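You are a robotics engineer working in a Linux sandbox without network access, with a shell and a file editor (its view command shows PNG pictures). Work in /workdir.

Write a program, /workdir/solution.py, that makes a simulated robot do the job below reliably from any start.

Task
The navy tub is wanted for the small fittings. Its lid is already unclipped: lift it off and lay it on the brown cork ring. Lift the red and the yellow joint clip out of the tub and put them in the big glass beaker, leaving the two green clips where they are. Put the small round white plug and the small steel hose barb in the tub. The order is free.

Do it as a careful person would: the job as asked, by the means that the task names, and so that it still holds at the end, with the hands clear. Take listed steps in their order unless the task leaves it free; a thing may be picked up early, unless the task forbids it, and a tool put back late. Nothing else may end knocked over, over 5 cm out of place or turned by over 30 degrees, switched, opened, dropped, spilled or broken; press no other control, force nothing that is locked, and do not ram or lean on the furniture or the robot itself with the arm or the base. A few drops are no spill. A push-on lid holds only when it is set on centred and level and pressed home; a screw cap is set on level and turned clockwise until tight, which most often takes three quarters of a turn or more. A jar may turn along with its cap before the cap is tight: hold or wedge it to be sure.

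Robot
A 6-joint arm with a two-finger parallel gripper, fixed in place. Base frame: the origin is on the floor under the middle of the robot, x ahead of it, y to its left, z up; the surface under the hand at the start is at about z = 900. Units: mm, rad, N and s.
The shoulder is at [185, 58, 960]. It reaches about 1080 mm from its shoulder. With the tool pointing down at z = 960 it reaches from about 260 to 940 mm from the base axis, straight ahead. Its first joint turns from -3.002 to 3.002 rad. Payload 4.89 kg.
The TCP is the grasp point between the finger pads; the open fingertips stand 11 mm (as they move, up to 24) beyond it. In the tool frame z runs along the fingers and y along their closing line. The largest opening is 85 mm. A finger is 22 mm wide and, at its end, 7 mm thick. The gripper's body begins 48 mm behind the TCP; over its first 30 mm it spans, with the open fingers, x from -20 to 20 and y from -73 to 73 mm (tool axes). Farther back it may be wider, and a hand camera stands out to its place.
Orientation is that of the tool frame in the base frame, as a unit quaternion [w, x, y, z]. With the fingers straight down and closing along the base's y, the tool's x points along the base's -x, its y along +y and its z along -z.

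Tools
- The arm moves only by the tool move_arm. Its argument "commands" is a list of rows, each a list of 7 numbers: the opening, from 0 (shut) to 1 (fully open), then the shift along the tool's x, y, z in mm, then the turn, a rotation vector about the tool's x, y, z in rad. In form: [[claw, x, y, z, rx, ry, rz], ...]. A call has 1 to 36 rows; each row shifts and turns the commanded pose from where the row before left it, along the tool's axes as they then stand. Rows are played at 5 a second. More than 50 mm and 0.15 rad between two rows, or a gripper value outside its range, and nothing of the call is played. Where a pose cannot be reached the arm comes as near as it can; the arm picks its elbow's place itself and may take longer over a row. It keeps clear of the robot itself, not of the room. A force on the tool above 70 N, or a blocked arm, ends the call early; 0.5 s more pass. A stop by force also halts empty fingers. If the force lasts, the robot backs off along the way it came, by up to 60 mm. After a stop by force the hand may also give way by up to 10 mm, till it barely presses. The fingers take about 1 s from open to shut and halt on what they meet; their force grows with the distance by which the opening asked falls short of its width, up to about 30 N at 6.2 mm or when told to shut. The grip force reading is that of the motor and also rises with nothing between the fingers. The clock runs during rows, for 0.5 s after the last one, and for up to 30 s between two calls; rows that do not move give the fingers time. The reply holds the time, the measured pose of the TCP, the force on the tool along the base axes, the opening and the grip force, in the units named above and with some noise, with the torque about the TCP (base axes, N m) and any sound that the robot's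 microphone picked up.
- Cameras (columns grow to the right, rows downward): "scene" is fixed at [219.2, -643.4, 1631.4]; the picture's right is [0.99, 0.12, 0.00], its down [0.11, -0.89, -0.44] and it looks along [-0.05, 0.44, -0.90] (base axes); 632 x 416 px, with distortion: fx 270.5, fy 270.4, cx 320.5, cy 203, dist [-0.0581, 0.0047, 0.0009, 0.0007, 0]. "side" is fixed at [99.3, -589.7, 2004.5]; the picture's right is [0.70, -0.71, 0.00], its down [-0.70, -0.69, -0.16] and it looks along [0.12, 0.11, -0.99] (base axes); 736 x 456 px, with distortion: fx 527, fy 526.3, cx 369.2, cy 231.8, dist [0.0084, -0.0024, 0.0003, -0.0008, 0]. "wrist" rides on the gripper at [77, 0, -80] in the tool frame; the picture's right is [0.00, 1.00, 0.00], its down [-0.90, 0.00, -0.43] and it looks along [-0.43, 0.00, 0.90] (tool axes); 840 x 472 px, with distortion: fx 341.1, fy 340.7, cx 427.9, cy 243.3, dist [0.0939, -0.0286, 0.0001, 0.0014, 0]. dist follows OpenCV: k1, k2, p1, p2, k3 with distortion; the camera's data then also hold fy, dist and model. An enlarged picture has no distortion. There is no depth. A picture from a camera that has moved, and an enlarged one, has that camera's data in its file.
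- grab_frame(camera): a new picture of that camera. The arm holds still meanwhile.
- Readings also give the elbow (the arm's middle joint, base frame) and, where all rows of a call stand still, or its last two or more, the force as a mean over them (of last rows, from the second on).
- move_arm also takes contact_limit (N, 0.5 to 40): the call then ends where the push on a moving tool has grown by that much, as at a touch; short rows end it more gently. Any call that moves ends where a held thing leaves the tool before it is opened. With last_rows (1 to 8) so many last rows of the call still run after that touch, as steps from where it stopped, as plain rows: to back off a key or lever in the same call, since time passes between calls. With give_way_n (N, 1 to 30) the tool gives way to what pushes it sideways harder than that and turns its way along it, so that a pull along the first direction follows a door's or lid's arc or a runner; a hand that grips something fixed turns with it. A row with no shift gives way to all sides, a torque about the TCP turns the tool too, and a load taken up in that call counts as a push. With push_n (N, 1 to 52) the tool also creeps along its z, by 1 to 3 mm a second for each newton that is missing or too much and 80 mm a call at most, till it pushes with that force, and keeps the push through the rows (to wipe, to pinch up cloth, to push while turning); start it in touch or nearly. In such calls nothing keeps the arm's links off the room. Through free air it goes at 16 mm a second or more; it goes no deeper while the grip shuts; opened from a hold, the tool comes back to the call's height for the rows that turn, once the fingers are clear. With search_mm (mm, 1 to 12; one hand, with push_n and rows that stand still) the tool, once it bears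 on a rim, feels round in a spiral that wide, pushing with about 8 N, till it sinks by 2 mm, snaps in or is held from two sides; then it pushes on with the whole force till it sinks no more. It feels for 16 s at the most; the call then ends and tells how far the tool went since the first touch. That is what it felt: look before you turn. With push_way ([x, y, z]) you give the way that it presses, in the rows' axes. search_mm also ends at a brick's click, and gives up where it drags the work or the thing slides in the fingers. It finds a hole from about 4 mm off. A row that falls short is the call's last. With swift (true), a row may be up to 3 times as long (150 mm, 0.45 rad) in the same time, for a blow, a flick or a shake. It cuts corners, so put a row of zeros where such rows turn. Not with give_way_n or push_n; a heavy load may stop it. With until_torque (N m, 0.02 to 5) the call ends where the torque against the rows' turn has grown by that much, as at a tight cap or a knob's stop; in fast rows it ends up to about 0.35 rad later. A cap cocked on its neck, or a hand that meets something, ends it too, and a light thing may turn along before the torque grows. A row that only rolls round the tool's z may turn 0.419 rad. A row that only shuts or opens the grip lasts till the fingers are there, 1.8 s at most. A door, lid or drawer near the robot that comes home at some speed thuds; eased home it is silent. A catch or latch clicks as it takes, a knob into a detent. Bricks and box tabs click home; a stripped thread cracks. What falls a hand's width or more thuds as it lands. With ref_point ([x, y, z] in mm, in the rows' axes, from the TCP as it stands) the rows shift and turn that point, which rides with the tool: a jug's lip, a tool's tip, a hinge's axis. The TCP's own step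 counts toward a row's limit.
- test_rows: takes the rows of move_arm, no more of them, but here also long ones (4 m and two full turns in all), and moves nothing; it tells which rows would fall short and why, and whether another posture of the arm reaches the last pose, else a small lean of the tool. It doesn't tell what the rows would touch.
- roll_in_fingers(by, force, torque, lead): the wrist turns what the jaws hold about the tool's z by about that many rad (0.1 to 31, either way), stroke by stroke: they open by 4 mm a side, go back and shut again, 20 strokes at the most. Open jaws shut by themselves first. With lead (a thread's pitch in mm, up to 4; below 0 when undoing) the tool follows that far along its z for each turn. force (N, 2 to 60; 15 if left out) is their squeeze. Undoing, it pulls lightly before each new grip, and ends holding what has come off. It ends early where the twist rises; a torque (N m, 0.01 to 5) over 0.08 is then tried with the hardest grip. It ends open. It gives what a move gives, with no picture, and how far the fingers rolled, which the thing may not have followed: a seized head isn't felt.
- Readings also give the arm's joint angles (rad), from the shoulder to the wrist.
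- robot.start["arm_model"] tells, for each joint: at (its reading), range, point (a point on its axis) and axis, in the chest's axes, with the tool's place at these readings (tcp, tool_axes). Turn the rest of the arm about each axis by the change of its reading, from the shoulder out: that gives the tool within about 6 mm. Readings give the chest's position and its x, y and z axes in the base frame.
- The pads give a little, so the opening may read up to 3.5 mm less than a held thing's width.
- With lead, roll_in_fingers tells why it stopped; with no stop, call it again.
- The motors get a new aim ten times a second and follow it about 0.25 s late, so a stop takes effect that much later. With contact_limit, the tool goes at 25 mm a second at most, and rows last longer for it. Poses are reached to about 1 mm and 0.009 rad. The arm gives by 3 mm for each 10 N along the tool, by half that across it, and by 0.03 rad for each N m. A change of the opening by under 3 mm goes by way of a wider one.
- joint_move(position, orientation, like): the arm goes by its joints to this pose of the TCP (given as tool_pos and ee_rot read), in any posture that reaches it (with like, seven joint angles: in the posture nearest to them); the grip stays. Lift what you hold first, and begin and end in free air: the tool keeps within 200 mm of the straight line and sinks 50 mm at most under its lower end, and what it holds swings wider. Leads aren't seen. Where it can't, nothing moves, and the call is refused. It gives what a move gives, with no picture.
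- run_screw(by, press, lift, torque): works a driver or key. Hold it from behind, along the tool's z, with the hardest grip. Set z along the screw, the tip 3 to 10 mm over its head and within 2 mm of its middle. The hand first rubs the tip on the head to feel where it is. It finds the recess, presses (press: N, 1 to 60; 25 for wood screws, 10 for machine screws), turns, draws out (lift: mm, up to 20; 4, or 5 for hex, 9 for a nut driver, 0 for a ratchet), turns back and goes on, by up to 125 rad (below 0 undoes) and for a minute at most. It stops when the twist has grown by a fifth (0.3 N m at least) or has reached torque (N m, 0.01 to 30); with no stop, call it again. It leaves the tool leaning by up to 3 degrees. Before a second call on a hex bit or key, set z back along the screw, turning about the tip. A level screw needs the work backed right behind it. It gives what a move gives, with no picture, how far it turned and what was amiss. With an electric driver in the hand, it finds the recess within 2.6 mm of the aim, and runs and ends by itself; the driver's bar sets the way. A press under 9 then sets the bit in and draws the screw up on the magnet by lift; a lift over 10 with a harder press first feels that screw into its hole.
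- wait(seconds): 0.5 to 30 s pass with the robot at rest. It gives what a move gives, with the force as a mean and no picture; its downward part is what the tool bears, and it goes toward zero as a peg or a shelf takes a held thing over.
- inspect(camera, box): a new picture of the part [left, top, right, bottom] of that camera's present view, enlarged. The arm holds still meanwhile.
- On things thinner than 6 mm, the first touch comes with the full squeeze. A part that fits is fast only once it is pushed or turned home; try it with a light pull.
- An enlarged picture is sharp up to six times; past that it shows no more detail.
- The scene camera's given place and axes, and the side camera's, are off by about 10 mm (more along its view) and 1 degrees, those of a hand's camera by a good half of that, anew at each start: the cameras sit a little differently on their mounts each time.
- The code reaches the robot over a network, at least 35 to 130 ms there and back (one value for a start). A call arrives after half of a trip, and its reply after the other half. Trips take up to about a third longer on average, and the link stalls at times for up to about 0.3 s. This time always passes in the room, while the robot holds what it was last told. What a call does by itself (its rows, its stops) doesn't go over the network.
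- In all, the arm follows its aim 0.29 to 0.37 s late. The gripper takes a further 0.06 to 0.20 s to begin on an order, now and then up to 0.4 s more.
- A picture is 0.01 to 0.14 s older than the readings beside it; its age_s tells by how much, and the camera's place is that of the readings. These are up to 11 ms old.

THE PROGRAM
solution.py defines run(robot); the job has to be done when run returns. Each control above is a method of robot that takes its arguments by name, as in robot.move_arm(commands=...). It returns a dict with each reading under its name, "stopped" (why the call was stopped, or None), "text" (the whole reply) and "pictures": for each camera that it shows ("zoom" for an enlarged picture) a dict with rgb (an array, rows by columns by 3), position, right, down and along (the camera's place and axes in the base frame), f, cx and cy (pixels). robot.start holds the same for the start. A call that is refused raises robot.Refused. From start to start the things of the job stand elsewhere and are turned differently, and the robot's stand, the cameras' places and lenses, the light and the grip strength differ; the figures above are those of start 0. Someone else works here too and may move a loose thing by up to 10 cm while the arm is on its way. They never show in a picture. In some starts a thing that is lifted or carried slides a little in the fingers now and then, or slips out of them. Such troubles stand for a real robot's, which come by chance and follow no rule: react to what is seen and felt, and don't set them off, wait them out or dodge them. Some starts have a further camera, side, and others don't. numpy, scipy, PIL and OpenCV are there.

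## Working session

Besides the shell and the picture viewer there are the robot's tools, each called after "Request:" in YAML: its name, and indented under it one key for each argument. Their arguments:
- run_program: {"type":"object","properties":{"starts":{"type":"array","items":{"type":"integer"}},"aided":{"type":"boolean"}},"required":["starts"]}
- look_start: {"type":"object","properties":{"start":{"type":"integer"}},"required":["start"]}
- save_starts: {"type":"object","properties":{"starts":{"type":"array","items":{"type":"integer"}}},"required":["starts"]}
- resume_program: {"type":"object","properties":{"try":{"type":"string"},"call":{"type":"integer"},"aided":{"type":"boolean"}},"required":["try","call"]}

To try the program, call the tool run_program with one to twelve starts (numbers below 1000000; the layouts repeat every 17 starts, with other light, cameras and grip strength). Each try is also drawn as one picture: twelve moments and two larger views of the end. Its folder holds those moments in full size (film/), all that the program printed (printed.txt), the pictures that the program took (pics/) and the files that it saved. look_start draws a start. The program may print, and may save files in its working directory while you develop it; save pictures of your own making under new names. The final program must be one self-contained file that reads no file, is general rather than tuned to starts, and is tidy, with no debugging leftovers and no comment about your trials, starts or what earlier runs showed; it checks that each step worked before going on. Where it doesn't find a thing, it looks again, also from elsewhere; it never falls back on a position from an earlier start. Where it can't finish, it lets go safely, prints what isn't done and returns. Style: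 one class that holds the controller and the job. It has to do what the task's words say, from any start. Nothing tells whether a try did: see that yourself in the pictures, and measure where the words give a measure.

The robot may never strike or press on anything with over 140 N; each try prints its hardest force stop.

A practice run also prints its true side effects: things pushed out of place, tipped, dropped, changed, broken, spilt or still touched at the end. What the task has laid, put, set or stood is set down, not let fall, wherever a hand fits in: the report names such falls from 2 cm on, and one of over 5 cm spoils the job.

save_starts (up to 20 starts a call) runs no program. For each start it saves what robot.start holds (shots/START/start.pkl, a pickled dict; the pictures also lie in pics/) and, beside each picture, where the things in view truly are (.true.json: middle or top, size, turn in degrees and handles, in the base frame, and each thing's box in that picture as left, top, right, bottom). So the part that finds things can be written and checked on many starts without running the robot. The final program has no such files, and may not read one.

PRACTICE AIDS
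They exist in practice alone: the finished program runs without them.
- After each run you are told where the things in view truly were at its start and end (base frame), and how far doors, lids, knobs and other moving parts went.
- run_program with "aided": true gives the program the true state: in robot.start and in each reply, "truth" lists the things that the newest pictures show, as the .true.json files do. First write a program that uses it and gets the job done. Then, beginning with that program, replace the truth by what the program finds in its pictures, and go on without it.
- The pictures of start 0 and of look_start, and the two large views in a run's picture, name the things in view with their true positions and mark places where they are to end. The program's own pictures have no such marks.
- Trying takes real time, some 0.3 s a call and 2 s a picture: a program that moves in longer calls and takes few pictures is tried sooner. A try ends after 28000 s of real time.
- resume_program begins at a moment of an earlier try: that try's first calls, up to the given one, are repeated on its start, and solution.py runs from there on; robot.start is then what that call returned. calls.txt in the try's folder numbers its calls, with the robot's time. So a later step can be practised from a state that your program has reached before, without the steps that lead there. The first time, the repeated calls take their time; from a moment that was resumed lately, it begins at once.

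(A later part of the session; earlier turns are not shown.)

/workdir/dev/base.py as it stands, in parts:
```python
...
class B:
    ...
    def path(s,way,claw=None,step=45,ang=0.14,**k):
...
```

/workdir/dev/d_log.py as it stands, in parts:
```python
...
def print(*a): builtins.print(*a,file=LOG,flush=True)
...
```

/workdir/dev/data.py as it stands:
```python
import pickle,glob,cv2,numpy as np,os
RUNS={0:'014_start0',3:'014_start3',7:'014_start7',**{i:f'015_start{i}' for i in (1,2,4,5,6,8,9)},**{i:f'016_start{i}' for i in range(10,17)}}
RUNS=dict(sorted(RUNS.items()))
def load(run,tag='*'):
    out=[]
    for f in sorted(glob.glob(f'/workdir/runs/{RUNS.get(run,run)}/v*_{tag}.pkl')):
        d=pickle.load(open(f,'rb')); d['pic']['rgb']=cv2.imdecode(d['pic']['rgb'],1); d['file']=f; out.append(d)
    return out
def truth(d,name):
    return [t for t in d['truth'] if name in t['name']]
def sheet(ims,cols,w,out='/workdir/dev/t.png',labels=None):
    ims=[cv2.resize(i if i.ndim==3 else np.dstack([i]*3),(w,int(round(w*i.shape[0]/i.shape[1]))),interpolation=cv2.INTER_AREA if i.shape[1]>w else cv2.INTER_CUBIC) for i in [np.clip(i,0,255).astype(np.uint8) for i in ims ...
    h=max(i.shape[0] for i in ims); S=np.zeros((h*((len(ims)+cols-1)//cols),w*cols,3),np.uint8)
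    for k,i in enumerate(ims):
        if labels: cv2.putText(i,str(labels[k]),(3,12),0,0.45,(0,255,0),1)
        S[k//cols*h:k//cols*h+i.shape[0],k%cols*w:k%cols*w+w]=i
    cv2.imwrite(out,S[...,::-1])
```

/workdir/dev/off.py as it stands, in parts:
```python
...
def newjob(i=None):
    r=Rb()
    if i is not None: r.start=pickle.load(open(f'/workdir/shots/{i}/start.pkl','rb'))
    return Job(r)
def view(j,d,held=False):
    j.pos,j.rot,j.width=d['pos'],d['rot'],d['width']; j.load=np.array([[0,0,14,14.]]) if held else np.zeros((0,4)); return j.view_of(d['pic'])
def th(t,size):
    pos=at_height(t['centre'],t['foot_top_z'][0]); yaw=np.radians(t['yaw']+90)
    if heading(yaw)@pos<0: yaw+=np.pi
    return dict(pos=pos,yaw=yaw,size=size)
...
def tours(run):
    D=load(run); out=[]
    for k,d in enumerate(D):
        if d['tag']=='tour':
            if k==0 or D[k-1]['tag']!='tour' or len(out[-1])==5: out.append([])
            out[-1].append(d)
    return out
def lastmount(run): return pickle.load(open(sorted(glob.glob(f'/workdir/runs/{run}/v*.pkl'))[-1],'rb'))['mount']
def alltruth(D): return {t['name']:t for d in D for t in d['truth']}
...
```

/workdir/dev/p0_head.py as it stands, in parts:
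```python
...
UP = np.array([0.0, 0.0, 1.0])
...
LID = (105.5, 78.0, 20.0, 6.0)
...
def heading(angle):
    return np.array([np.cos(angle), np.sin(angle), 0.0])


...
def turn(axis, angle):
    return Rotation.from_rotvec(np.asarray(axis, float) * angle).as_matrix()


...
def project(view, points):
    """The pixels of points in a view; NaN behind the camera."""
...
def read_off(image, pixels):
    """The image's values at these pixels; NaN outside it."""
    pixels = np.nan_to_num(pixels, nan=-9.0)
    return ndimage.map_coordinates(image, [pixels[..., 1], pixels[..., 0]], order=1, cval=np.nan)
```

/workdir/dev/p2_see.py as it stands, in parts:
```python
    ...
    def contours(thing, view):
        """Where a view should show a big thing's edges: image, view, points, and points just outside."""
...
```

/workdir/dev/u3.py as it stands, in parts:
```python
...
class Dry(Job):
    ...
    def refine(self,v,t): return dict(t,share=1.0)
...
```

View /workdir/dev/t.png

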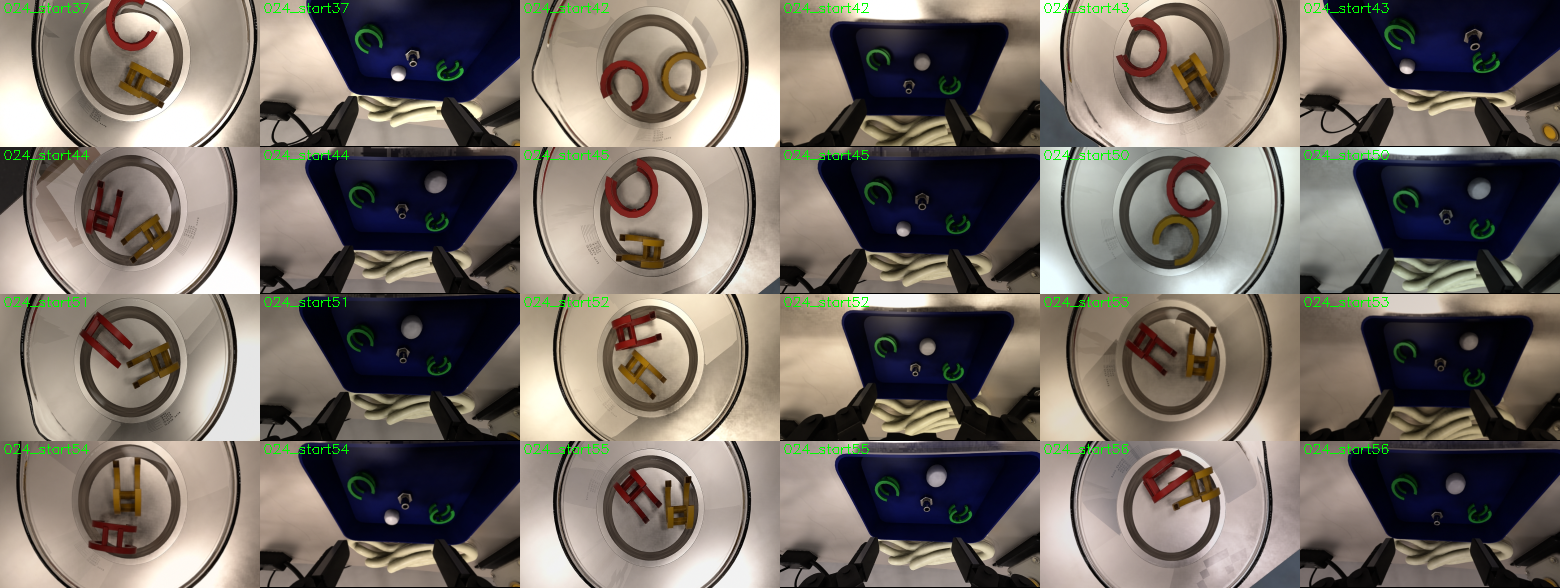

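```bash
cd /workdir && grep -n -A9 'picked plug' runs/024_start45/log.txt | cut -c1-200; grep -n -A9 'picked plug' runs/024_start43/log.txt | cut -c1-200; grep -n -A9 'picked plug' runs/020_start28/log.txt | cut -c1-200; cd dev; cat > u9.py <<'EOF'
from off import *
ims=[]
for r in ('024_start55',):
    T=tours(r)[0]; j=newjob(); j.mount=lastmount(r); V=[view(j,d) for d in T]
    A=alltruth(T); tl=th(A['navy tub lid'],LID); R=turn(UP,tl['yaw'])
    print('site',(T[0]['things']['lid']['pos']-tl['pos'])@R)
    for dn in (-26,-20,-12,-6,0,6,12):
        l=j.refine(V,dict(tl,pos=tl['pos']+heading(tl['yaw'])*dn)); print(dn,np.round((l['pos']-tl['pos'])@R,1),round(l['share'],2))
    lid=dict(tl,pos=tl['pos']-heading(tl['yaw'])*12)
    for v in V[:5]:
        u,w=project(v,tl['pos']-heading(tl['yaw'])*60).astype(int); S=3; x0,y0=max(u-110,0),max(w-60,0)
        im=cv2.resize(np.clip(255*(v['rgb'][y0:y0+120,x0:x0+220]/255)**0.6,0,255).astype(np.uint8),None,fx=S,fy=S,interpolation=cv2.INTER_CUBIC)
        for l,col in ((lid,(255,0,0)),(tl,(0,255,0))):
            _,_,p,o=j.contours(l,v)[0]
            for q in project(v,p[np.isfinite(o).all(1)]): cv2.circle(im,(int((q[0]-x0+.5)*S),int((q[1]-y0+.5)*S)),1,col,-1)
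        ims.append(im)
sheet(ims,3,520)
EOF
python u9.py
```

```text
104:  picked plug t 177.3 w 26.8
105-. 182.5 put_in_tub travel move [890. -87. 997.] e [ 0.   0.7 -1.1] 7 ask 0 w 26.8 F [-0.9, -0.4, -0.4]
106-  see tub put_in_tub [878. -63. 900.] 0.98 ERR 2.3 [-2.2  0.2]
107-. 184.4 put_in_tub set_down move [897. -88. 978.] e [ 0.1  0.3 -0.7] 7 ask 0 w 26.8 F [0.8, -0.2, -0.7]
108-. 188.6 put_in_tub set_down feel [914. -90. 933.] e [0.3 0.3 0.6] 7 ask 0 w 26.8 F [0.9, -0.7, 2.4]
109-. 189.7 set_down release grip [914. -90. 934.] e [0.2 0.3 0.9] 6 ask 39 w 38.9 F [0.4, -0.1, 2.8]
110-. 192.2 put_in_tub set_down move [890. -87. 997.] e [-0.4  0.4 -1. ] 7 ask 39 w 38.9 F [-0.8, 0.5, -0.6]
111-. 194.6 look_in_tub travel move [ 879.  -78. 1000.] e [0.4 0.  0.3] 8 ask 85 w 84.7 F [0.6, -0.6, 0.4]
112-  see tub look_in_tub [875. -57. 900.] 1.0 ERR 0.8 [-0.8 -0.2]
113-  fittings look_in_tub {'barb': (0.99, 'ERR 3.7 ['), 'plug': (0.81, 'ERR 2.3 [')}
104:  picked plug t 178.2 w 26.7
105-. 184.1 put_in_tub travel move [ 600. -690.  991.] e [-0.2  0.   0.7] 3 ask 0 w 26.7 F [0.0, 1.4, -0.1]
106-  see tub put_in_tub [ 646. -664.  900.] 0.82 ERR 3.9 [-3.9 -0.1]
107-. 186.0 put_in_tub set_down move [ 608. -701.  975.] e [ 0.1 -0.7  0.6] 3 ask 0 w 26.7 F [-0.5, 0.1, -0.7]
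108-. 190.1 put_in_tub set_down feel [ 626. -724.  936.] e [-0.6 -0.4  0.6] 3 ask 0 w 26.7 F [0.1, 0.8, -0.8]
109-. 191.3 set_down release grip [ 626. -724.  937.] e [-0.7 -0.5  1.1] 3 ask 39 w 39.1 F [0.1, 0.0, 1.2]
110-. 193.8 put_in_tub set_down move [ 600. -691.  991.] e [-0.1 -1.4  0.6] 3 ask 39 w 39.1 F [0.4, -0.2, 0.5]
111-. 196.1 look_in_tub travel move [ 636. -676. 1000.] e [ 0.1 -0.3  0.2] 7 ask 85 w 85.3 F [-0.1, 0.3, -0.2]
112-  see tub look_in_tub [ 647. -662.  900.] 0.98 ERR 2.7 [-2.7  0.3]
113-  fittings look_in_tub {'barb': (0.94, 'ERR 6.2 ['), 'plug': (0.78, 'ERR 2.0 [')}
102:  picked plug t 182.5 w 26.7
103-. 188.2 put_in_tub travel move [888. -58. 997.] e [-1.2  1.  -1.2] 10 ask 0 w 26.7 F [0.4, 1.1, -0.3]
104-  see tub put_in_tub [879. -64. 900.] 1.0 ERR 1.1 [-0.7 -0.8]
105-. 190.2 put_in_tub set_down move [896. -59. 978.] e [ 0.5  0.4 -0.4] 6 ask 0 w 26.7 F [0.2, 0.1, -0.9]
106-. 194.5 put_in_tub set_down feel [913. -60. 933.] e [0.4 0.5 0.5] 6 ask 0 w 26.7 F [0.7, -1.5, 2.7]
107-. 195.9 set_down release grip [913. -60. 933.] e [0.4 0.9 0.8] 7 ask 39 w 39.2 F [0.0, -0.1, 3.1]
108-. 198.6 put_in_tub set_down move [889. -58. 998.] e [-0.   0.8 -0.3] 7 ask 39 w 39.2 F [0.4, -0.3, -0.4]
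109-. 201.0 look_in_tub travel move [ 880.  -78. 1000.] e [ 0.3  0.3 -0.3] 5 ask 85 w 84.7 F [0.2, -0.2, 1.0]
110-  see tub look_in_tub [875. -57. 900.] 0.98 ERR 1.3 [-1.2  0.4]
111-  fittings look_in_tub {'barb': (0.93, 'ERR 5.3 ['), 'plug': (0.82, 'ERR 1.4 [')}
site [-10.7  -6.5   0. ]
-26 [-11.8  -1.2   0. ] 0.99
-20 [-11.8  -1.2   0. ] 0.99
-12 [-11.8  -1.2   0. ] 0.99
-6 [-11.8  -1.2   0. ] 0.99
0 [-11.8  -1.2   0. ] 0.99
6 [-11.8  -1.2   0. ] 0.99
12 [-0.3 -1.3  0. ] 0.99
```

View /workdir/dev/t.png

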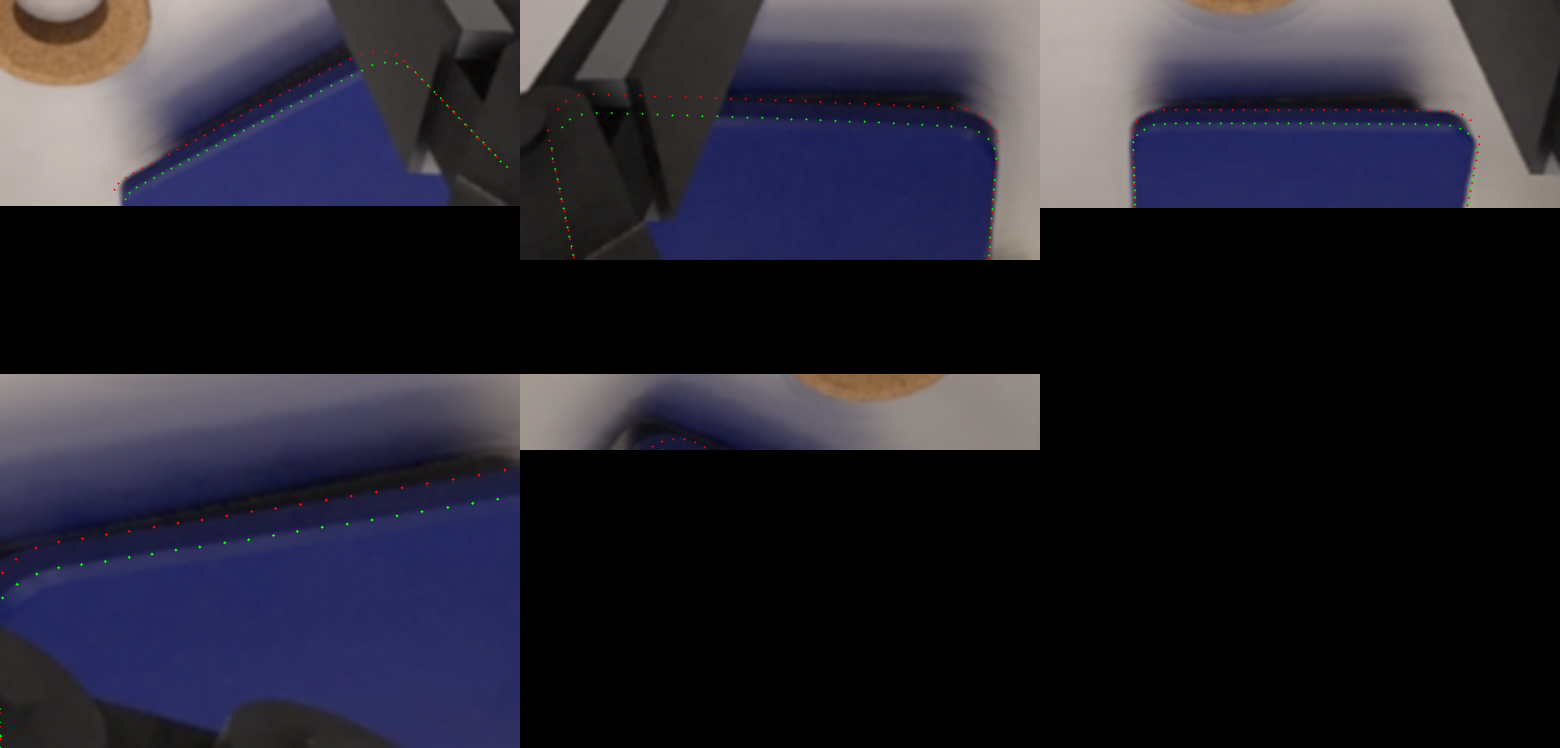

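```bash
cd /workdir/dev && cat > u13.py <<'EOF'
from off import *
zs=np.arange(952,918,-1.0); out={}
for r in [os.path.basename(r) for r in sorted(glob.glob('/workdir/runs/024_*'))]:
    m=lastmount(r); T=tours(r)
    for tag,DD in (('tour',T[0][1:4]),('lift',load(r,'lift_lid')[:1]),('laid',T[-1][1:4])):
        for d in DD:
            t=truth(d,'tub lid')
            if not t: continue
            j=newjob(); j.mount=m; v=view(j,d); l=th(t[0],LID)
            P=l['pos']-heading(l['yaw'])*LID[1]+heading(l['yaw']+np.pi/2)*np.linspace(-80,80,41)[:,None]
            if (v['pos']-P[20])@heading(l['yaw'])>-60: continue
            prof=np.array([np.nanmean(read_off(v['not blue'],project(v,P+UP*(z-940)))) for z in zs])
            if np.isfinite(prof).all(): out.setdefault(tag,[]).append(np.gradient(prof))
print(zs)
for k,v in out.items():
    print(k,len(v),np.round(np.mean(v,0),1))
    if k=='lift':
        for x in v: print('  ',np.round(x).astype(int))
EOF
python u13.py 2>&1 | grep -v -i warn
```

```text
  prof=np.array([np.nanmean(read_off(v['not blue'],project(v,P+UP*(z-940)))) for z in zs])
[952. 951. 950. 949. 948. 947. 946. 945. 944. 943. 942. 941. 940. 939. 938. 937. 936. 935. 934. 933. 932. 931. 930. 929. 928. 927. 926. 925. 924. 923. 922. 921. 920. 919.]
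tour 36 [-0.1 -0.1  0.   0.3  0.6  0.9  1.3  1.4  1.5  1.9  2.5  3.2  3.4  3.   2.1  1.3  0.8  0.8  1.1  1.6  2.   2.   1.6  0.9  0.3 -0.2 -0.6 -0.8 -0.9 -0.9 -0.8 -0.8 -0.6 -0.5]
lift 11 [ 0.   0.1  0.3  0.6  1.   1.3  1.1  0.7  0.6  1.   1.9  3.3  4.9  5.7  4.8  2.9  1.4  0.7  0.4  0.3 -0.1 -0.6 -0.9 -1.  -0.9 -0.6 -0.4 -0.2 -0.2 -0.2 -0.2 -0.2 -0.1 -0.1]
   [ 0  0  0  0  1  2  2  1  0  0  1  3  6 10  9  5  1  0  0  1  1  1  0 -1 -1 -1 -1 -1 -1 -1 -1 -1 -1 -1]
   [ 0  0  0  1  1  1  0  0  0  1  3  6  7  6  3  1  1  0  0 -1 -2 -3 -3 -1 -1  0  0  0  0  0  0  0  0  1]
   [ 0  0  0  0  1  1  1  1  0  0  1  2  5  7  5  3  1  0  0  0  0 -1 -1 -1 -1 -1  0  0  0  0  0  0  0  0]
   [0 0 0 1 1 2 1 0 0 0 2 4 7 8 5 2 1 0 0 1 1 2 2 1 1 0 0 0 0 0 0 0 0 0]
   [ 0  0  0  0  0  1  1  1  0  0  0  0  2  4  6  6  3  1  0  0  0  0 -1 -1 -2 -1 -1  0  0  0  0  0  0  0]
   [ 0  0  0  0  1  2  2  1  1  0  0  2  4  6  5  3  1  0  0  0  0 -1 -1 -1 -1  0  0  0  0  0  0  0  0  0]
   [0 0 1 1 1 0 0 1 2 5 7 6 3 1 0 0 0 1 1 1 1 0 0 0 0 0 0 0 0 0 0 0 0 0]
   [ 0  0  0  1  1  1  1  1  0  0  1  2  3  5  6  5  3  2  1  1  0  0 -1 -2 -2 -2 -1 -1  0  0  0  0  0  0]
   [ 0  0  0  1  1  1  1  0  0  1  3  5  7  7  4  2  1  0  0  0 -1 -3 -3 -2 -1 -1 -1 -1  0 -1 -1  0  0  0]
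   [ 0  0  1  1  2  2  1  0  0  1  3  6  7  6  3  1  1  0  0  0 -1 -2 -2 -1  0  0  0  0 -1 -1  0  0  0  0]
   [ 0  0  0  0  0  1  2  1  1  0  0  1  3  5  6  5  2  1  0  0  0  0  0 -1 -1 -1  0  0  0  0  0  0  0  0]
laid 29 [0.2 0.3 0.4 0.5 0.7 0.9 1.  1.1 1.2 1.3 1.6 2.  2.5 2.8 2.9 2.8 2.6 2.6 2.7 3.1 3.6 4.1 4.2 3.9 3.4 2.7 2.  1.5 1.1 0.8 0.6 0.5 0.3 0.3]
```

```bash
cd /workdir/dev; ls; wc -l p0_head.py p1_arm.py p2_see.py p3_job.py p9_tail.py d_log.py; cat build.sh; cat p0_head.py
```

```text
a.txt
b.txt
b0.py
base.py
build.sh
c0.py
cal0.py
cal1.py
cal2.py
clutter.pkl
cov.py
d_aided.py
d_drop.py
d_exp.py
d_log.py
data.py
e1.py
e2.py
e3.py
e4.py
endsheet.py
ev.sh
geo.py
hose.py
kin.py
layouts.pkl
m0.png
m12.png
m6.png
mast.py
mk.py
mont.py
mounts.pkl
off.py
old
p0_head.py
p1_arm.py
p2_see.py
p3_job.py
p9_tail.py
s1.py
s2.py
s3.py
st.py
summ.py
t.png
t1.py
t10.py
t11.py
t12.py
t13.py
t14.py
t15.py
t16.py
t17.py
t18.py
t19.py
t1b.py
t2.png
t2.py
t20.py
t21.py
t22.py
t3.py
t4.py
t5.py
t6.py
t7.py
t8.py
t9.py
tile.py
u1.py
u10.py
u11.py
u12.py
u13.py
u2.py
u3.py
u3a.txt
u3b.txt
u4.py
u5.py
u6.py
u7.py
u8.py
u9.py
vt.py
  206 p0_head.py
  260 p1_arm.py
  303 p2_see.py
  548 p3_job.py
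    4 p9_tail.py
   68 d_log.py
 1389 total
cd /workdir/dev; if [ "$1" = dev ]; then T=d_log.py; else T=p9_tail.py; fi; cat p0_head.py p1_arm.py p2_see.py p3_job.py $T > ../solution.py; python -m py_compile ../solution.py
"""Lay the tub's lid on the cork ring, move the red and the yellow clip into the
beaker, and put the plug and the hose barb in the tub.  Units: mm, rad, N, s."""

from contextlib import suppress
from itertools import product

import cv2
import numpy as np
from scipy import ndimage, optimize
from scipy.spatial.transform import Rotation

UP = np.array([0.0, 0.0, 1.0])
BENCH = 900.0
FULL_OPEN = 85.0

# Sizes of the things: half length, half width, corner radius, height.
LID = (105.5, 78.0, 20.0, 6.0)
LID_SHIFT = 21.0  # the unclipped lid overhangs the tub's front by this much
TUB = (103.5, 76.0, 18.0, 40.0)
TUB_FLOOR = 4.0
RING = (56.0, 56.0, 56.0, 30.0)
BEAKER = (44.5, 44.5, 44.5, 120.0)
BEAKER_BORE = 41.0
BEAKER_LINES = ((43.5, 119.0, 90), (34.0, 2.0, 40))  # its rim and its foot: radius, height, points
CLIP = (16.5, 16.5, 16.5, 18.0)
FITTING = (14.0, 14.0, 14.0, 26.0)  # the plug or the barb, however it lies

CLIPS = ("red clip", "yellow clip")
FITTINGS = ("plug", "barb")
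BIG = ("lid", "tub", "ring", "beaker")
STEPS = {"lid": "the lid on the cork ring", "red clip": "the red clip in the beaker",
         "yellow clip": "the yellow clip in the beaker", "plug": "the plug in the tub",
         "barb": "the hose barb in the tub"}

# Fixed lab gear over the bench, as chains of balls: (behind the tub's place, left of it,
# height over the bench, radius).  The vacuum hose, its valves, and the evaporator.
GEAR = (((-118, -300, 579, 27), (-157, -175, 582, 27), (-146, -100, 551, 27), (-117, 0, 479, 27),
         (-83, 100, 404, 27), (-50, 200, 356, 27), (-37, 275, 332, 27)),
        ((-140, 266, 355, 30), (-60, 310, 360, 45), (-40, 270, 0, 20)),
        ((-63, -430, 160, 75), (-63, -430, 600, 90)),
        ((-60, -640, 40, 170), (-60, -640, 160, 150)))
GATE = (-90, -110, 0)  # the hose is high over this place

# The parts of the bench that the gear leaves free: middle, then half length and half width.
FREE_BENCH = ({"pos": (-370, -115, 0), "size": (385, 200, 0, 0), "yaw": 0.0},
              {"pos": (-50, -95, 0), "size": (295, 150, 0, 0), "yaw": 0.0})

# Where the hand stands to look over the bench: behind the tub's place, left of it, height, facing.
STATIONS = ((-490, 150, 300, -0.7), (-360, 100, 230, 0.1), (-480, -100, 300, 0.0), (-360, -290, 230, -0.25),
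            (-440, -330, 270, 0.6))

# The robot's own mast stops the first joint (wrist drawn in, wrist far out); its head is a ball.
MAST_STOP = (-1.83, -1.915)
HEAD = (-70.0, -200.0, 1570.0, 188.0)

# Straight stretches of an open finger's outline in the tool frame: from, to, outward, points.
FINGER_EDGES = (((11, 43.5, 8.2), (11, 48.5, 8.2), (0, 0, 1), 14), ((11, 49.6, 6.5), (11, 49.6, 2.5), (0, 1, 0), 5),
                ((11, 53.3, -8), (11, 53.3, -23), (0, 1, 0), 10), ((6, 42.5, 10), (-3, 42.5, 10), (0, 0, 1), 10),
                ((-9.2, 42.5, 2), (-9.2, 42.5, -20), (-1, 0, 0), 16))

# Weights across an outline, in steps of half a pixel, that find a rising edge and a line.
STEP = np.array([-0.5, -0.5, 0, 0, 0, 0.5, 0.5])
LINE = np.array([0.3, 0.4, 0.3])

# Hue from and to (degrees), least saturation, least brightness.
COLOURS = {"navy": (212, 265, 0.45, 18), "cork": (2, 33, 0.5, 10), "red clip": (-22, 11, 0.58, 40),
           "yellow clip": (34, 62, 0.66, 40), "green clip": (85, 160, 0.36, 22)}

PINCH_DEPTH = 16.0  # how far the pads reach over the lid's edge
PINCH_OPEN = 26.0
PITCHES = np.radians([23, 29, 36])  # how steeply the fingers may point down at the lid's edge
LIKELY, SURE = 0.47, 0.83  # scores from which a shape is taken for a fitting
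NO_LOAD = np.zeros((0, 4))


class Trouble(Exception):
    """A step did not work; the job looks again and tries anew."""


def heading(angle):
    return np.array([np.cos(angle), np.sin(angle), 0.0])


def bearing(v):
    return float(np.arctan2(v[1], v[0]))


def wrap(angle):
    return (angle + np.pi) % (2 * np.pi) - np.pi


def turn(axis, angle):
    return Rotation.from_rotvec(np.asarray(axis, float) * angle).as_matrix()


def at_height(p, z):
    return np.array([p[0], p[1], z], float)


def apart(a, b):
    return float(np.hypot(a[0] - b[0], a[1] - b[1]))


def tip_reach(width):
    """How far the fingertips stand beyond the TCP at this opening."""
    return np.sqrt(57.5 ** 2 - (width / 2 - 5.7) ** 2) - 33.0


def thing_at(pos, size, yaw=0.0):
    """A thing: the middle of its underside, its size, and the way across its width."""
    return {"pos": pos, "size": size, "yaw": yaw}


def placed(thing, place):
    """The thing at another place (x, y, yaw) of the same height."""
    return thing_at(at_height(place, thing["pos"][2]), thing["size"], place[2])


def outline(size, count):
    """Points round a rounded box, with x across its width and y along its length."""
    length, width, corner, _ = size
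    angles = np.linspace(0, np.pi / 2, 9)
    arcs = [np.column_stack([np.cos(angles + k * np.pi / 2), np.sin(angles + k * np.pi / 2)]) * corner
            + np.array([width - corner, length - corner]) * signs
            for k, signs in enumerate(((1, 1), (-1, 1), (-1, -1), (1, -1)))]
    loop = np.vstack(arcs + [arcs[0][:1]])
    marks = np.concatenate([[0], np.cumsum(np.linalg.norm(np.diff(loop, axis=0), axis=1))])
    spots = np.linspace(0, marks[-1], count, endpoint=False)
    return np.column_stack([np.interp(spots, marks, loop[:, 0]), np.interp(spots, marks, loop[:, 1]), spots * 0])


def gap_aside(thing, points):
    """Level distances from points to a thing's outline; below zero inside it."""
    length, width, corner, _ = thing["size"]
    d = points - thing["pos"]
    x = np.abs(d @ heading(thing["yaw"] + np.pi / 2)) - length + corner
    y = np.abs(d @ heading(thing["yaw"])) - width + corner
    return np.hypot(np.maximum(x, 0), np.maximum(y, 0)) + np.minimum(np.maximum(x, y), 0) - corner


def gap_to(thing, points, hollow=False):
    """Distances from points to an upright thing, or to its walls alone."""
    flat, height = gap_aside(thing, points), points[:, 2] - thing["pos"][2]
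    if hollow:
        flat = np.abs(flat + 1.5) - 1.5
    over = np.maximum(height - thing["size"][3], -height)
    return np.hypot(np.maximum(flat, 0), np.maximum(over, 0)) + np.minimum(np.maximum(flat, over), 0)


def project(view, points):
    """The pixels of points in a view; NaN behind the camera."""
    d = (points - view["pos"]) @ view["rot"]
    xy = d[..., :2] / np.where(d[..., 2:] > 5, d[..., 2:], np.nan)
    r = np.minimum((xy ** 2).sum(-1, keepdims=True), 3.0)
    k1, k2, p1, p2, k3 = view["dist"]
    skew = np.array([p2, p1])
    bent = xy * (1 + k1 * r + k2 * r ** 2 + k3 * r ** 3 + 2 * (xy @ skew)[..., None]) + r * skew
    return view["centre"] + view["focal"] * bent


def tinted(view, colour):
    """1 where the view shows this colour, else 0."""
    low, high, saturation, brightness = COLOURS[colour]
    hue, sat, value = cv2.split(cv2.cvtColor(view["rgb"], cv2.COLOR_RGB2HSV))
    return (((hue - low) % 360 < high - low) & (sat > saturation) & (value > brightness)).astype(np.float32)


def plan_grid(centre, reach, step):
    """A level square of points round centre, at its height."""
    offsets = np.arange(-int(reach / step), int(reach / step) + 1) * step
    return np.dstack([*np.meshgrid(offsets, offsets), np.zeros((len(offsets),) * 2)]) + centre


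def lay_flat(view, image, grid):
    """The image as a map over the grid; NaN where the view does not show it."""
    return read_off(image + view["blind"], project(view, grid)).astype(np.float32)


def plan_radii(reach, step):
    return np.linalg.norm(plan_grid(np.zeros(3), reach, step), axis=2)


def disc(radius):
    return (plan_radii(radius, 1.0) <= radius + 0.3).astype(np.uint8)


def correlate(plan, template):
    return cv2.filter2D(np.nan_to_num(plan).astype(np.float32), -1, template.astype(np.float32),
                        borderType=cv2.BORDER_CONSTANT)


def mean_under(plan, template):
    """At each point of a map, its mean under a template laid there."""
    return correlate(plan, template / template.sum())


def peak(grid, score):
    return grid.reshape(-1, 3)[score.argmax()]


def read_off(image, pixels):
    """The image's values at these pixels; NaN outside it."""
    pixels = np.nan_to_num(pixels, nan=-9.0)
    return ndimage.map_coordinates(image, [pixels[..., 1], pixels[..., 0]], order=1, cval=np.nan)
```

```bash
cd /workdir/dev; cat p1_arm.py
```

```text
class Job:
    """The controller and the job.

    A pose is (position, rotation matrix).  The things are kept by name, as they were last seen.
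    """

    def __init__(self, robot):
        self.robot = robot
        self.read(robot.start)
        self.aim = (self.pos, self.rot)
        self.opening = self.width
        self.things = {}
        self.done = set()
        self.tried = {name: [] for name in STEPS}
        self.idle = 0
        self.covered = True
        self.site = None
        self.gear = np.zeros((0, 4))
        self.clutter = np.zeros((0, 2))
        self.load = NO_LOAD
        self.mount = np.zeros(6)
        self.calibrated = False
        self.camera = (robot.start["pictures"]["wrist"]["position"] - self.pos) @ self.rot
        model = robot.start["arm_model"]
        point, side = np.array(model["point"]), np.array(model["axis"][1])
        self.shoulder = np.array(robot.start["chest position"]) + point[0]
        self.side_step = (point[5] - point[0]) @ side
        self.upper_arm, self.forearm, self.wrist_link = (
            np.linalg.norm(np.cross(point[b] - point[a], side)) for a, b in ((1, 3), (3, 4), (4, 5)))
        self.hand_length = abs((np.array(model["tcp"]) - point[5]) @ np.array(model["axis"][6]))
        self.joint_range = np.array(model["range"])

    # ------------------------------------------------------------------ the arm's shape

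    def solve(self, pose, flipped):
        """Joint angles and balls (x, y, z, r) round the links, or None out of easy reach.

        With the wrist flipped, its first joint lies above a level tool instead of below it.
        """
        pos, rot = pose
        tool = rot[:, 2]
        centre = pos - tool * self.hand_length - self.shoulder
        distance = np.hypot(centre[0], centre[1])
        if distance < self.side_step + 40:
            return None
        q1 = bearing(centre) - np.arcsin(self.side_step / distance)
        out, left = heading(q1), heading(q1 + np.pi / 2)
        q5 = np.arccos(np.clip(tool @ left, -1, 1)) * (-1 if flipped else 1)
        if abs(np.sin(q5)) < 0.3:
            return None
        sink = (tool - left * (tool @ left)) / np.sin(q5)
        pitch = np.arctan2(-sink @ out, -sink[2])
        link = out * np.cos(pitch) - UP * np.sin(pitch)
        q6 = np.arctan2(np.cross(rot[:, 0], link) @ tool, -link @ rot[:, 0])
        wrist = centre - link * self.wrist_link
        a, b, x, z = self.upper_arm, self.forearm, wrist @ out, wrist[2]
        bend = (x * x + z * z - a * a - b * b) / (2 * a * b)
        if abs(bend) > np.cos(0.3):
            return None
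        q3 = np.arccos(bend)
        q2 = np.arctan2(x, z) - np.arctan2(b * np.sin(q3), a + b * bend)
        q4 = wrap(q2 + q3 - pitch - 1.8) + 1.8
        joints = np.array([wrap(q1), q2, 0.0, q3, q4, q5, q6])
        inside = np.abs(joints - self.joint_range.mean(1)) <= np.ptp(self.joint_range, axis=1) * 0.485
        if not inside.all() or joints[0] < MAST_STOP[int(x > 330)]:
            return None
        elbow = a * (out * np.sin(q2) + UP * np.cos(q2))
        corner = wrist - left * self.side_step
        links = np.vstack([np.linspace(centre, wrist - link * 20, 5),
                           np.linspace(wrist, corner - left * 15, 5), np.linspace(corner, elbow, 10)])
        links += self.shoulder
        if np.linalg.norm(links - HEAD[:3], axis=1).min() < HEAD[3]:
            return None
        return joints, np.column_stack([links, np.full(len(links), 44.0)])

    @staticmethod
    def hand_balls(width):
        """Balls round the fingers, the hand and its camera, in the tool frame."""
        half, tip = width / 2, tip_reach(width)
        swing = 0.7 - np.arcsin((half - 5.7) / 57.5) - 0.12
        knuckle_y, knuckle_z = 30.6 + 31.7 * np.cos(swing), -83.5 + 31.7 * np.sin(swing)
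        finger = [(7.5, half + 3.5, tip - 3.5, 3.7), (5.5, half + 7.5, tip - 13, 6), (5.5, half + 8, tip - 22, 6),
                  (5.5, half + 9, tip - 33, 6), (13, half + 8, tip - 44, 7), (7, half + 17, tip - 46, 7),
                  (7, half + 25.5, tip - 51, 7), (7, (half + 25.5 + knuckle_y) / 2, (tip - 51 + knuckle_z) / 2, 7),
                  (7, knuckle_y, knuckle_z, 7)]
        balls = [(x * i, y * j, z, r) for x, y, z, r in finger for i in (-1, 1) for j in (-1, 1)]
        balls += [(0, 0, -72, 24)] + [(0, 0, z, 39) for z in (-105, -130, -155, -185, -215, -245, -262)]
        balls += [(84, 0, -94, 26), (52, 0, -110, 16), (-50, 0, -100, 24)]
        return np.array(balls, float)

    def balls_at(self, pose, width):
        balls = np.vstack([self.hand_balls(width), self.load])
        return np.column_stack([balls[:, :3] @ pose[1].T + pose[0], balls[:, 3]])

    def clearance(self, poses, width, flipped, skip=(), wary=0.0):
        """The least gap between the robot with its load and the room over these poses.

        With wary, the beaker counts as that much wider, since someone may have moved it.
        """
        balls = []
        for pose in poses:
            arm = self.solve(pose, flipped)
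            if arm is None:
                return -1000.0
            balls += [arm[1], self.balls_at(pose, width)]
        balls = np.vstack(balls)
        points, gaps = balls[:, :3], [np.full(len(balls), 1000.0)]
        for name, thing in self.things.items():
            if name not in skip:
                if name == "beaker":
                    thing = dict(thing, size=np.add(thing["size"], (wary + 4, wary + 4, wary + 4, 0)))
                gaps.append(gap_to(thing, points, hollow=name == "tub"))
        if len(self.gear):
            gaps.append((np.linalg.norm(points[:, None] - self.gear[:, :3], axis=2) - self.gear[:, 3]).min(1))
        return float((np.min(gaps, axis=0) - balls[:, 3]).min())

    def upright(self, pos, swing=0.0):
        """The pose at pos with the fingers down, leaning only as far as the reach needs.

        With no swing about the vertical, the camera is on the robot's side.
        """
        radial = bearing(pos - self.shoulder)
        yaw = radial + swing
        rot = np.column_stack([-heading(yaw), heading(yaw + np.pi / 2), -UP])
        for lean in np.radians(np.arange(0, 45, 2)):
            for axis in (radial - np.pi / 2, radial + np.pi):
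                pose = (np.array(pos, float), turn(heading(axis), lean) @ rot)
                arm = self.solve(pose, False)
                if arm is not None and arm[0][3] > 0.45:
                    return pose
        raise Trouble("a place is out of reach")

    # ------------------------------------------------------------------ moving

    def read(self, reply):
        w, x, y, z = reply["ee_rot"]
        self.pos = np.array(reply["tool_pos"], float)
        self.rot = Rotation.from_quat([x, y, z, w]).as_matrix()
        self.width = reply["grip_width"]
        self.flipped = reply["joint angles"][5] < 0
        return reply

    @staticmethod
    def between(a, b, share):
        swing = Rotation.from_matrix(a[1].T @ b[1]).as_rotvec()
        return a[0] + (b[0] - a[0]) * share, a[1] @ turn(swing, share)

    def sample(self, way, step, ease=False):
        """Poses along the way, at most step apart; with ease, closer together at its ends."""
        lengths = [max(np.linalg.norm(b[0] - a[0]), 320 * Rotation.from_matrix(a[1].T @ b[1]).magnitude(), 1e-6)
                   for a, b in zip(way, way[1:])]
        marks = np.concatenate([[0], np.cumsum(lengths)])
        count = int(np.ceil(marks[-1] / step))
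        strides = [0.3, 0.7] + [1] * max(count - 2, 0) + [0.6, 0.3, 0.1] if ease else [1] * count
        poses = []
        for s in np.cumsum(strides) / np.sum(strides) * marks[-1]:
            i = min(np.searchsorted(marks, s), len(lengths)) - 1
            poses.append(self.between(way[i], way[i + 1], (s - marks[i]) / lengths[i]))
        return poses

    def play(self, poses, **limits):
        """Plays one row for each pose.  Returns why the arm stopped early, or None."""
        for first in range(0, len(poses), 36):
            rows = []
            for pos, rot in poses[first:first + 36]:
                shift = self.aim[1].T @ (pos - self.aim[0])
                swing = Rotation.from_matrix(self.aim[1].T @ rot).as_rotvec()
                rows.append([float(v) for v in (min(self.opening / FULL_OPEN, 1.0), *shift, *swing)])
                self.aim = (pos, rot)
            reply = self.read(self.robot.move_arm(commands=rows, **limits))
            stopped = reply["stopped"]
            if stopped or "out of reach" in reply["text"] or np.linalg.norm(self.pos - self.aim[0]) > 8:
                self.aim = (self.pos, self.rot)
                return stopped or "the arm fell short"
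        return None

    def move(self, *way, step=40.0):
        stopped = self.play(self.sample([self.aim, *way], step, ease=True))
        if stopped:
            raise Trouble(stopped)

    def feel(self, *way, step=5.0, force=3.0):
        """Moves slowly and stops at a touch.  Returns how much of the way is left."""
        self.play(self.sample([self.aim, *way], step), contact_limit=force)
        return float(np.linalg.norm(way[-1][0] - self.aim[0]))

    def grip(self, opening):
        self.opening = float(np.clip(opening, 0, FULL_OPEN))
        self.play([self.aim])

    def route(self, goal):
        """The way to goal with the best clearance, and that clearance.

        Ways are tried at several heights, straight or by the tub's front right corner,
        where the hose overhead is highest.
        """
        start, width = self.aim, max(self.width, self.opening)
        ends = [self.solve(pose, self.flipped) for pose in (start, goal)]
        middle, half = self.between(start, goal, 0.5)
        options = []
        for via in (middle, self.on_bench(GATE)):
            for height in BENCH + np.array([90.0, 140.0, 185.0]):
                pos, rot = at_height(via, max(height, via[2])), half
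                if not self.flipped and all(ends):
                    try:
                        rot = self.upright(pos)[1]
                    except Trouble:
                        continue
                    roll = (ends[0][0][6] + ends[1][0][6]) / 2 - self.solve((pos, rot), False)[0][6]
                    rot = rot @ turn(UP, roll)
                first, last = ((at_height(p, max(p[2], height)), r) for p, r in (start, goal))
                for way in ([(pos, rot), goal], [first, (pos, rot), goal], [(pos, rot), last, goal],
                            [first, (pos, rot), last, goal]):
                    length = sum(np.linalg.norm(b[0] - a[0]) for a, b in zip([start] + way, way))
                    options.append((length + height, way))
        best = (-np.inf, [goal], -np.inf)
        for _, way in sorted(options, key=lambda option: option[0]):
            poses, awkward = self.sample([start] + way, 30.0), 0
            while not ends[0] and awkward < len(poses) - 1 and not self.solve(poses[awkward], self.flipped):
                awkward += 1
            gap = self.clearance(poses[awkward:], width, self.flipped)
            score = min(gap, 18.0) - 3 * awkward
            if score > best[0] - 4:
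                score += 4 * (self.clearance(poses[awkward:], width, self.flipped, wary=100.0) > min(gap, 8.0) - 1)
            if score > best[0] + 0.5:
                best = (score, way, gap)
            if score >= 22:
                break
        return best[1:]

    def travel(self, goal, step=40.0):
        way, gap = self.route(goal)
        here = self.clearance([self.aim], max(self.width, self.opening), self.flipped)
        if gap < np.clip(here - 1, -30, 0):
            raise Trouble("there is no free way")
        self.move(*way, step=step)
        if np.linalg.norm(self.pos - goal[0]) > 2 or Rotation.from_matrix(self.rot.T @ goal[1]).magnitude() > 0.015:
            self.aim = (self.pos, self.rot)

    def open_air(self, flipped):
        """A pose high over the bench's front, where the wrist has room to turn over."""
        yaw = bearing(self.on_bench(GATE) - self.shoulder)
        if not flipped:
            return self.upright(at_height(self.shoulder + heading(yaw) * 420, BENCH + 300))
        edge = at_height(self.shoulder + heading(yaw) * 560, BENCH + 260)
        return self.pinch_pose(edge, yaw, (0, 0, 1), np.radians(25), PINCH_OPEN)

    def take_posture(self, flipped):
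        """Flips the wrist over or back, by the joints and in the open."""
        for _ in range(3):
            if self.flipped != flipped:
                self.travel(self.open_air(self.flipped))
                pose = self.open_air(flipped)
                x, y, z, w = Rotation.from_matrix(pose[1]).as_quat().tolist()
                with suppress(self.robot.Refused):
                    reply = self.read(self.robot.joint_move(position=pose[0].tolist(), orientation=[w, x, y, z],
                                                            like=self.solve(pose, flipped)[0].tolist()))
                    self.aim = (self.pos, self.rot) if reply["stopped"] else pose
        if self.flipped != flipped:
            raise Trouble("the wrist did not turn over")
```

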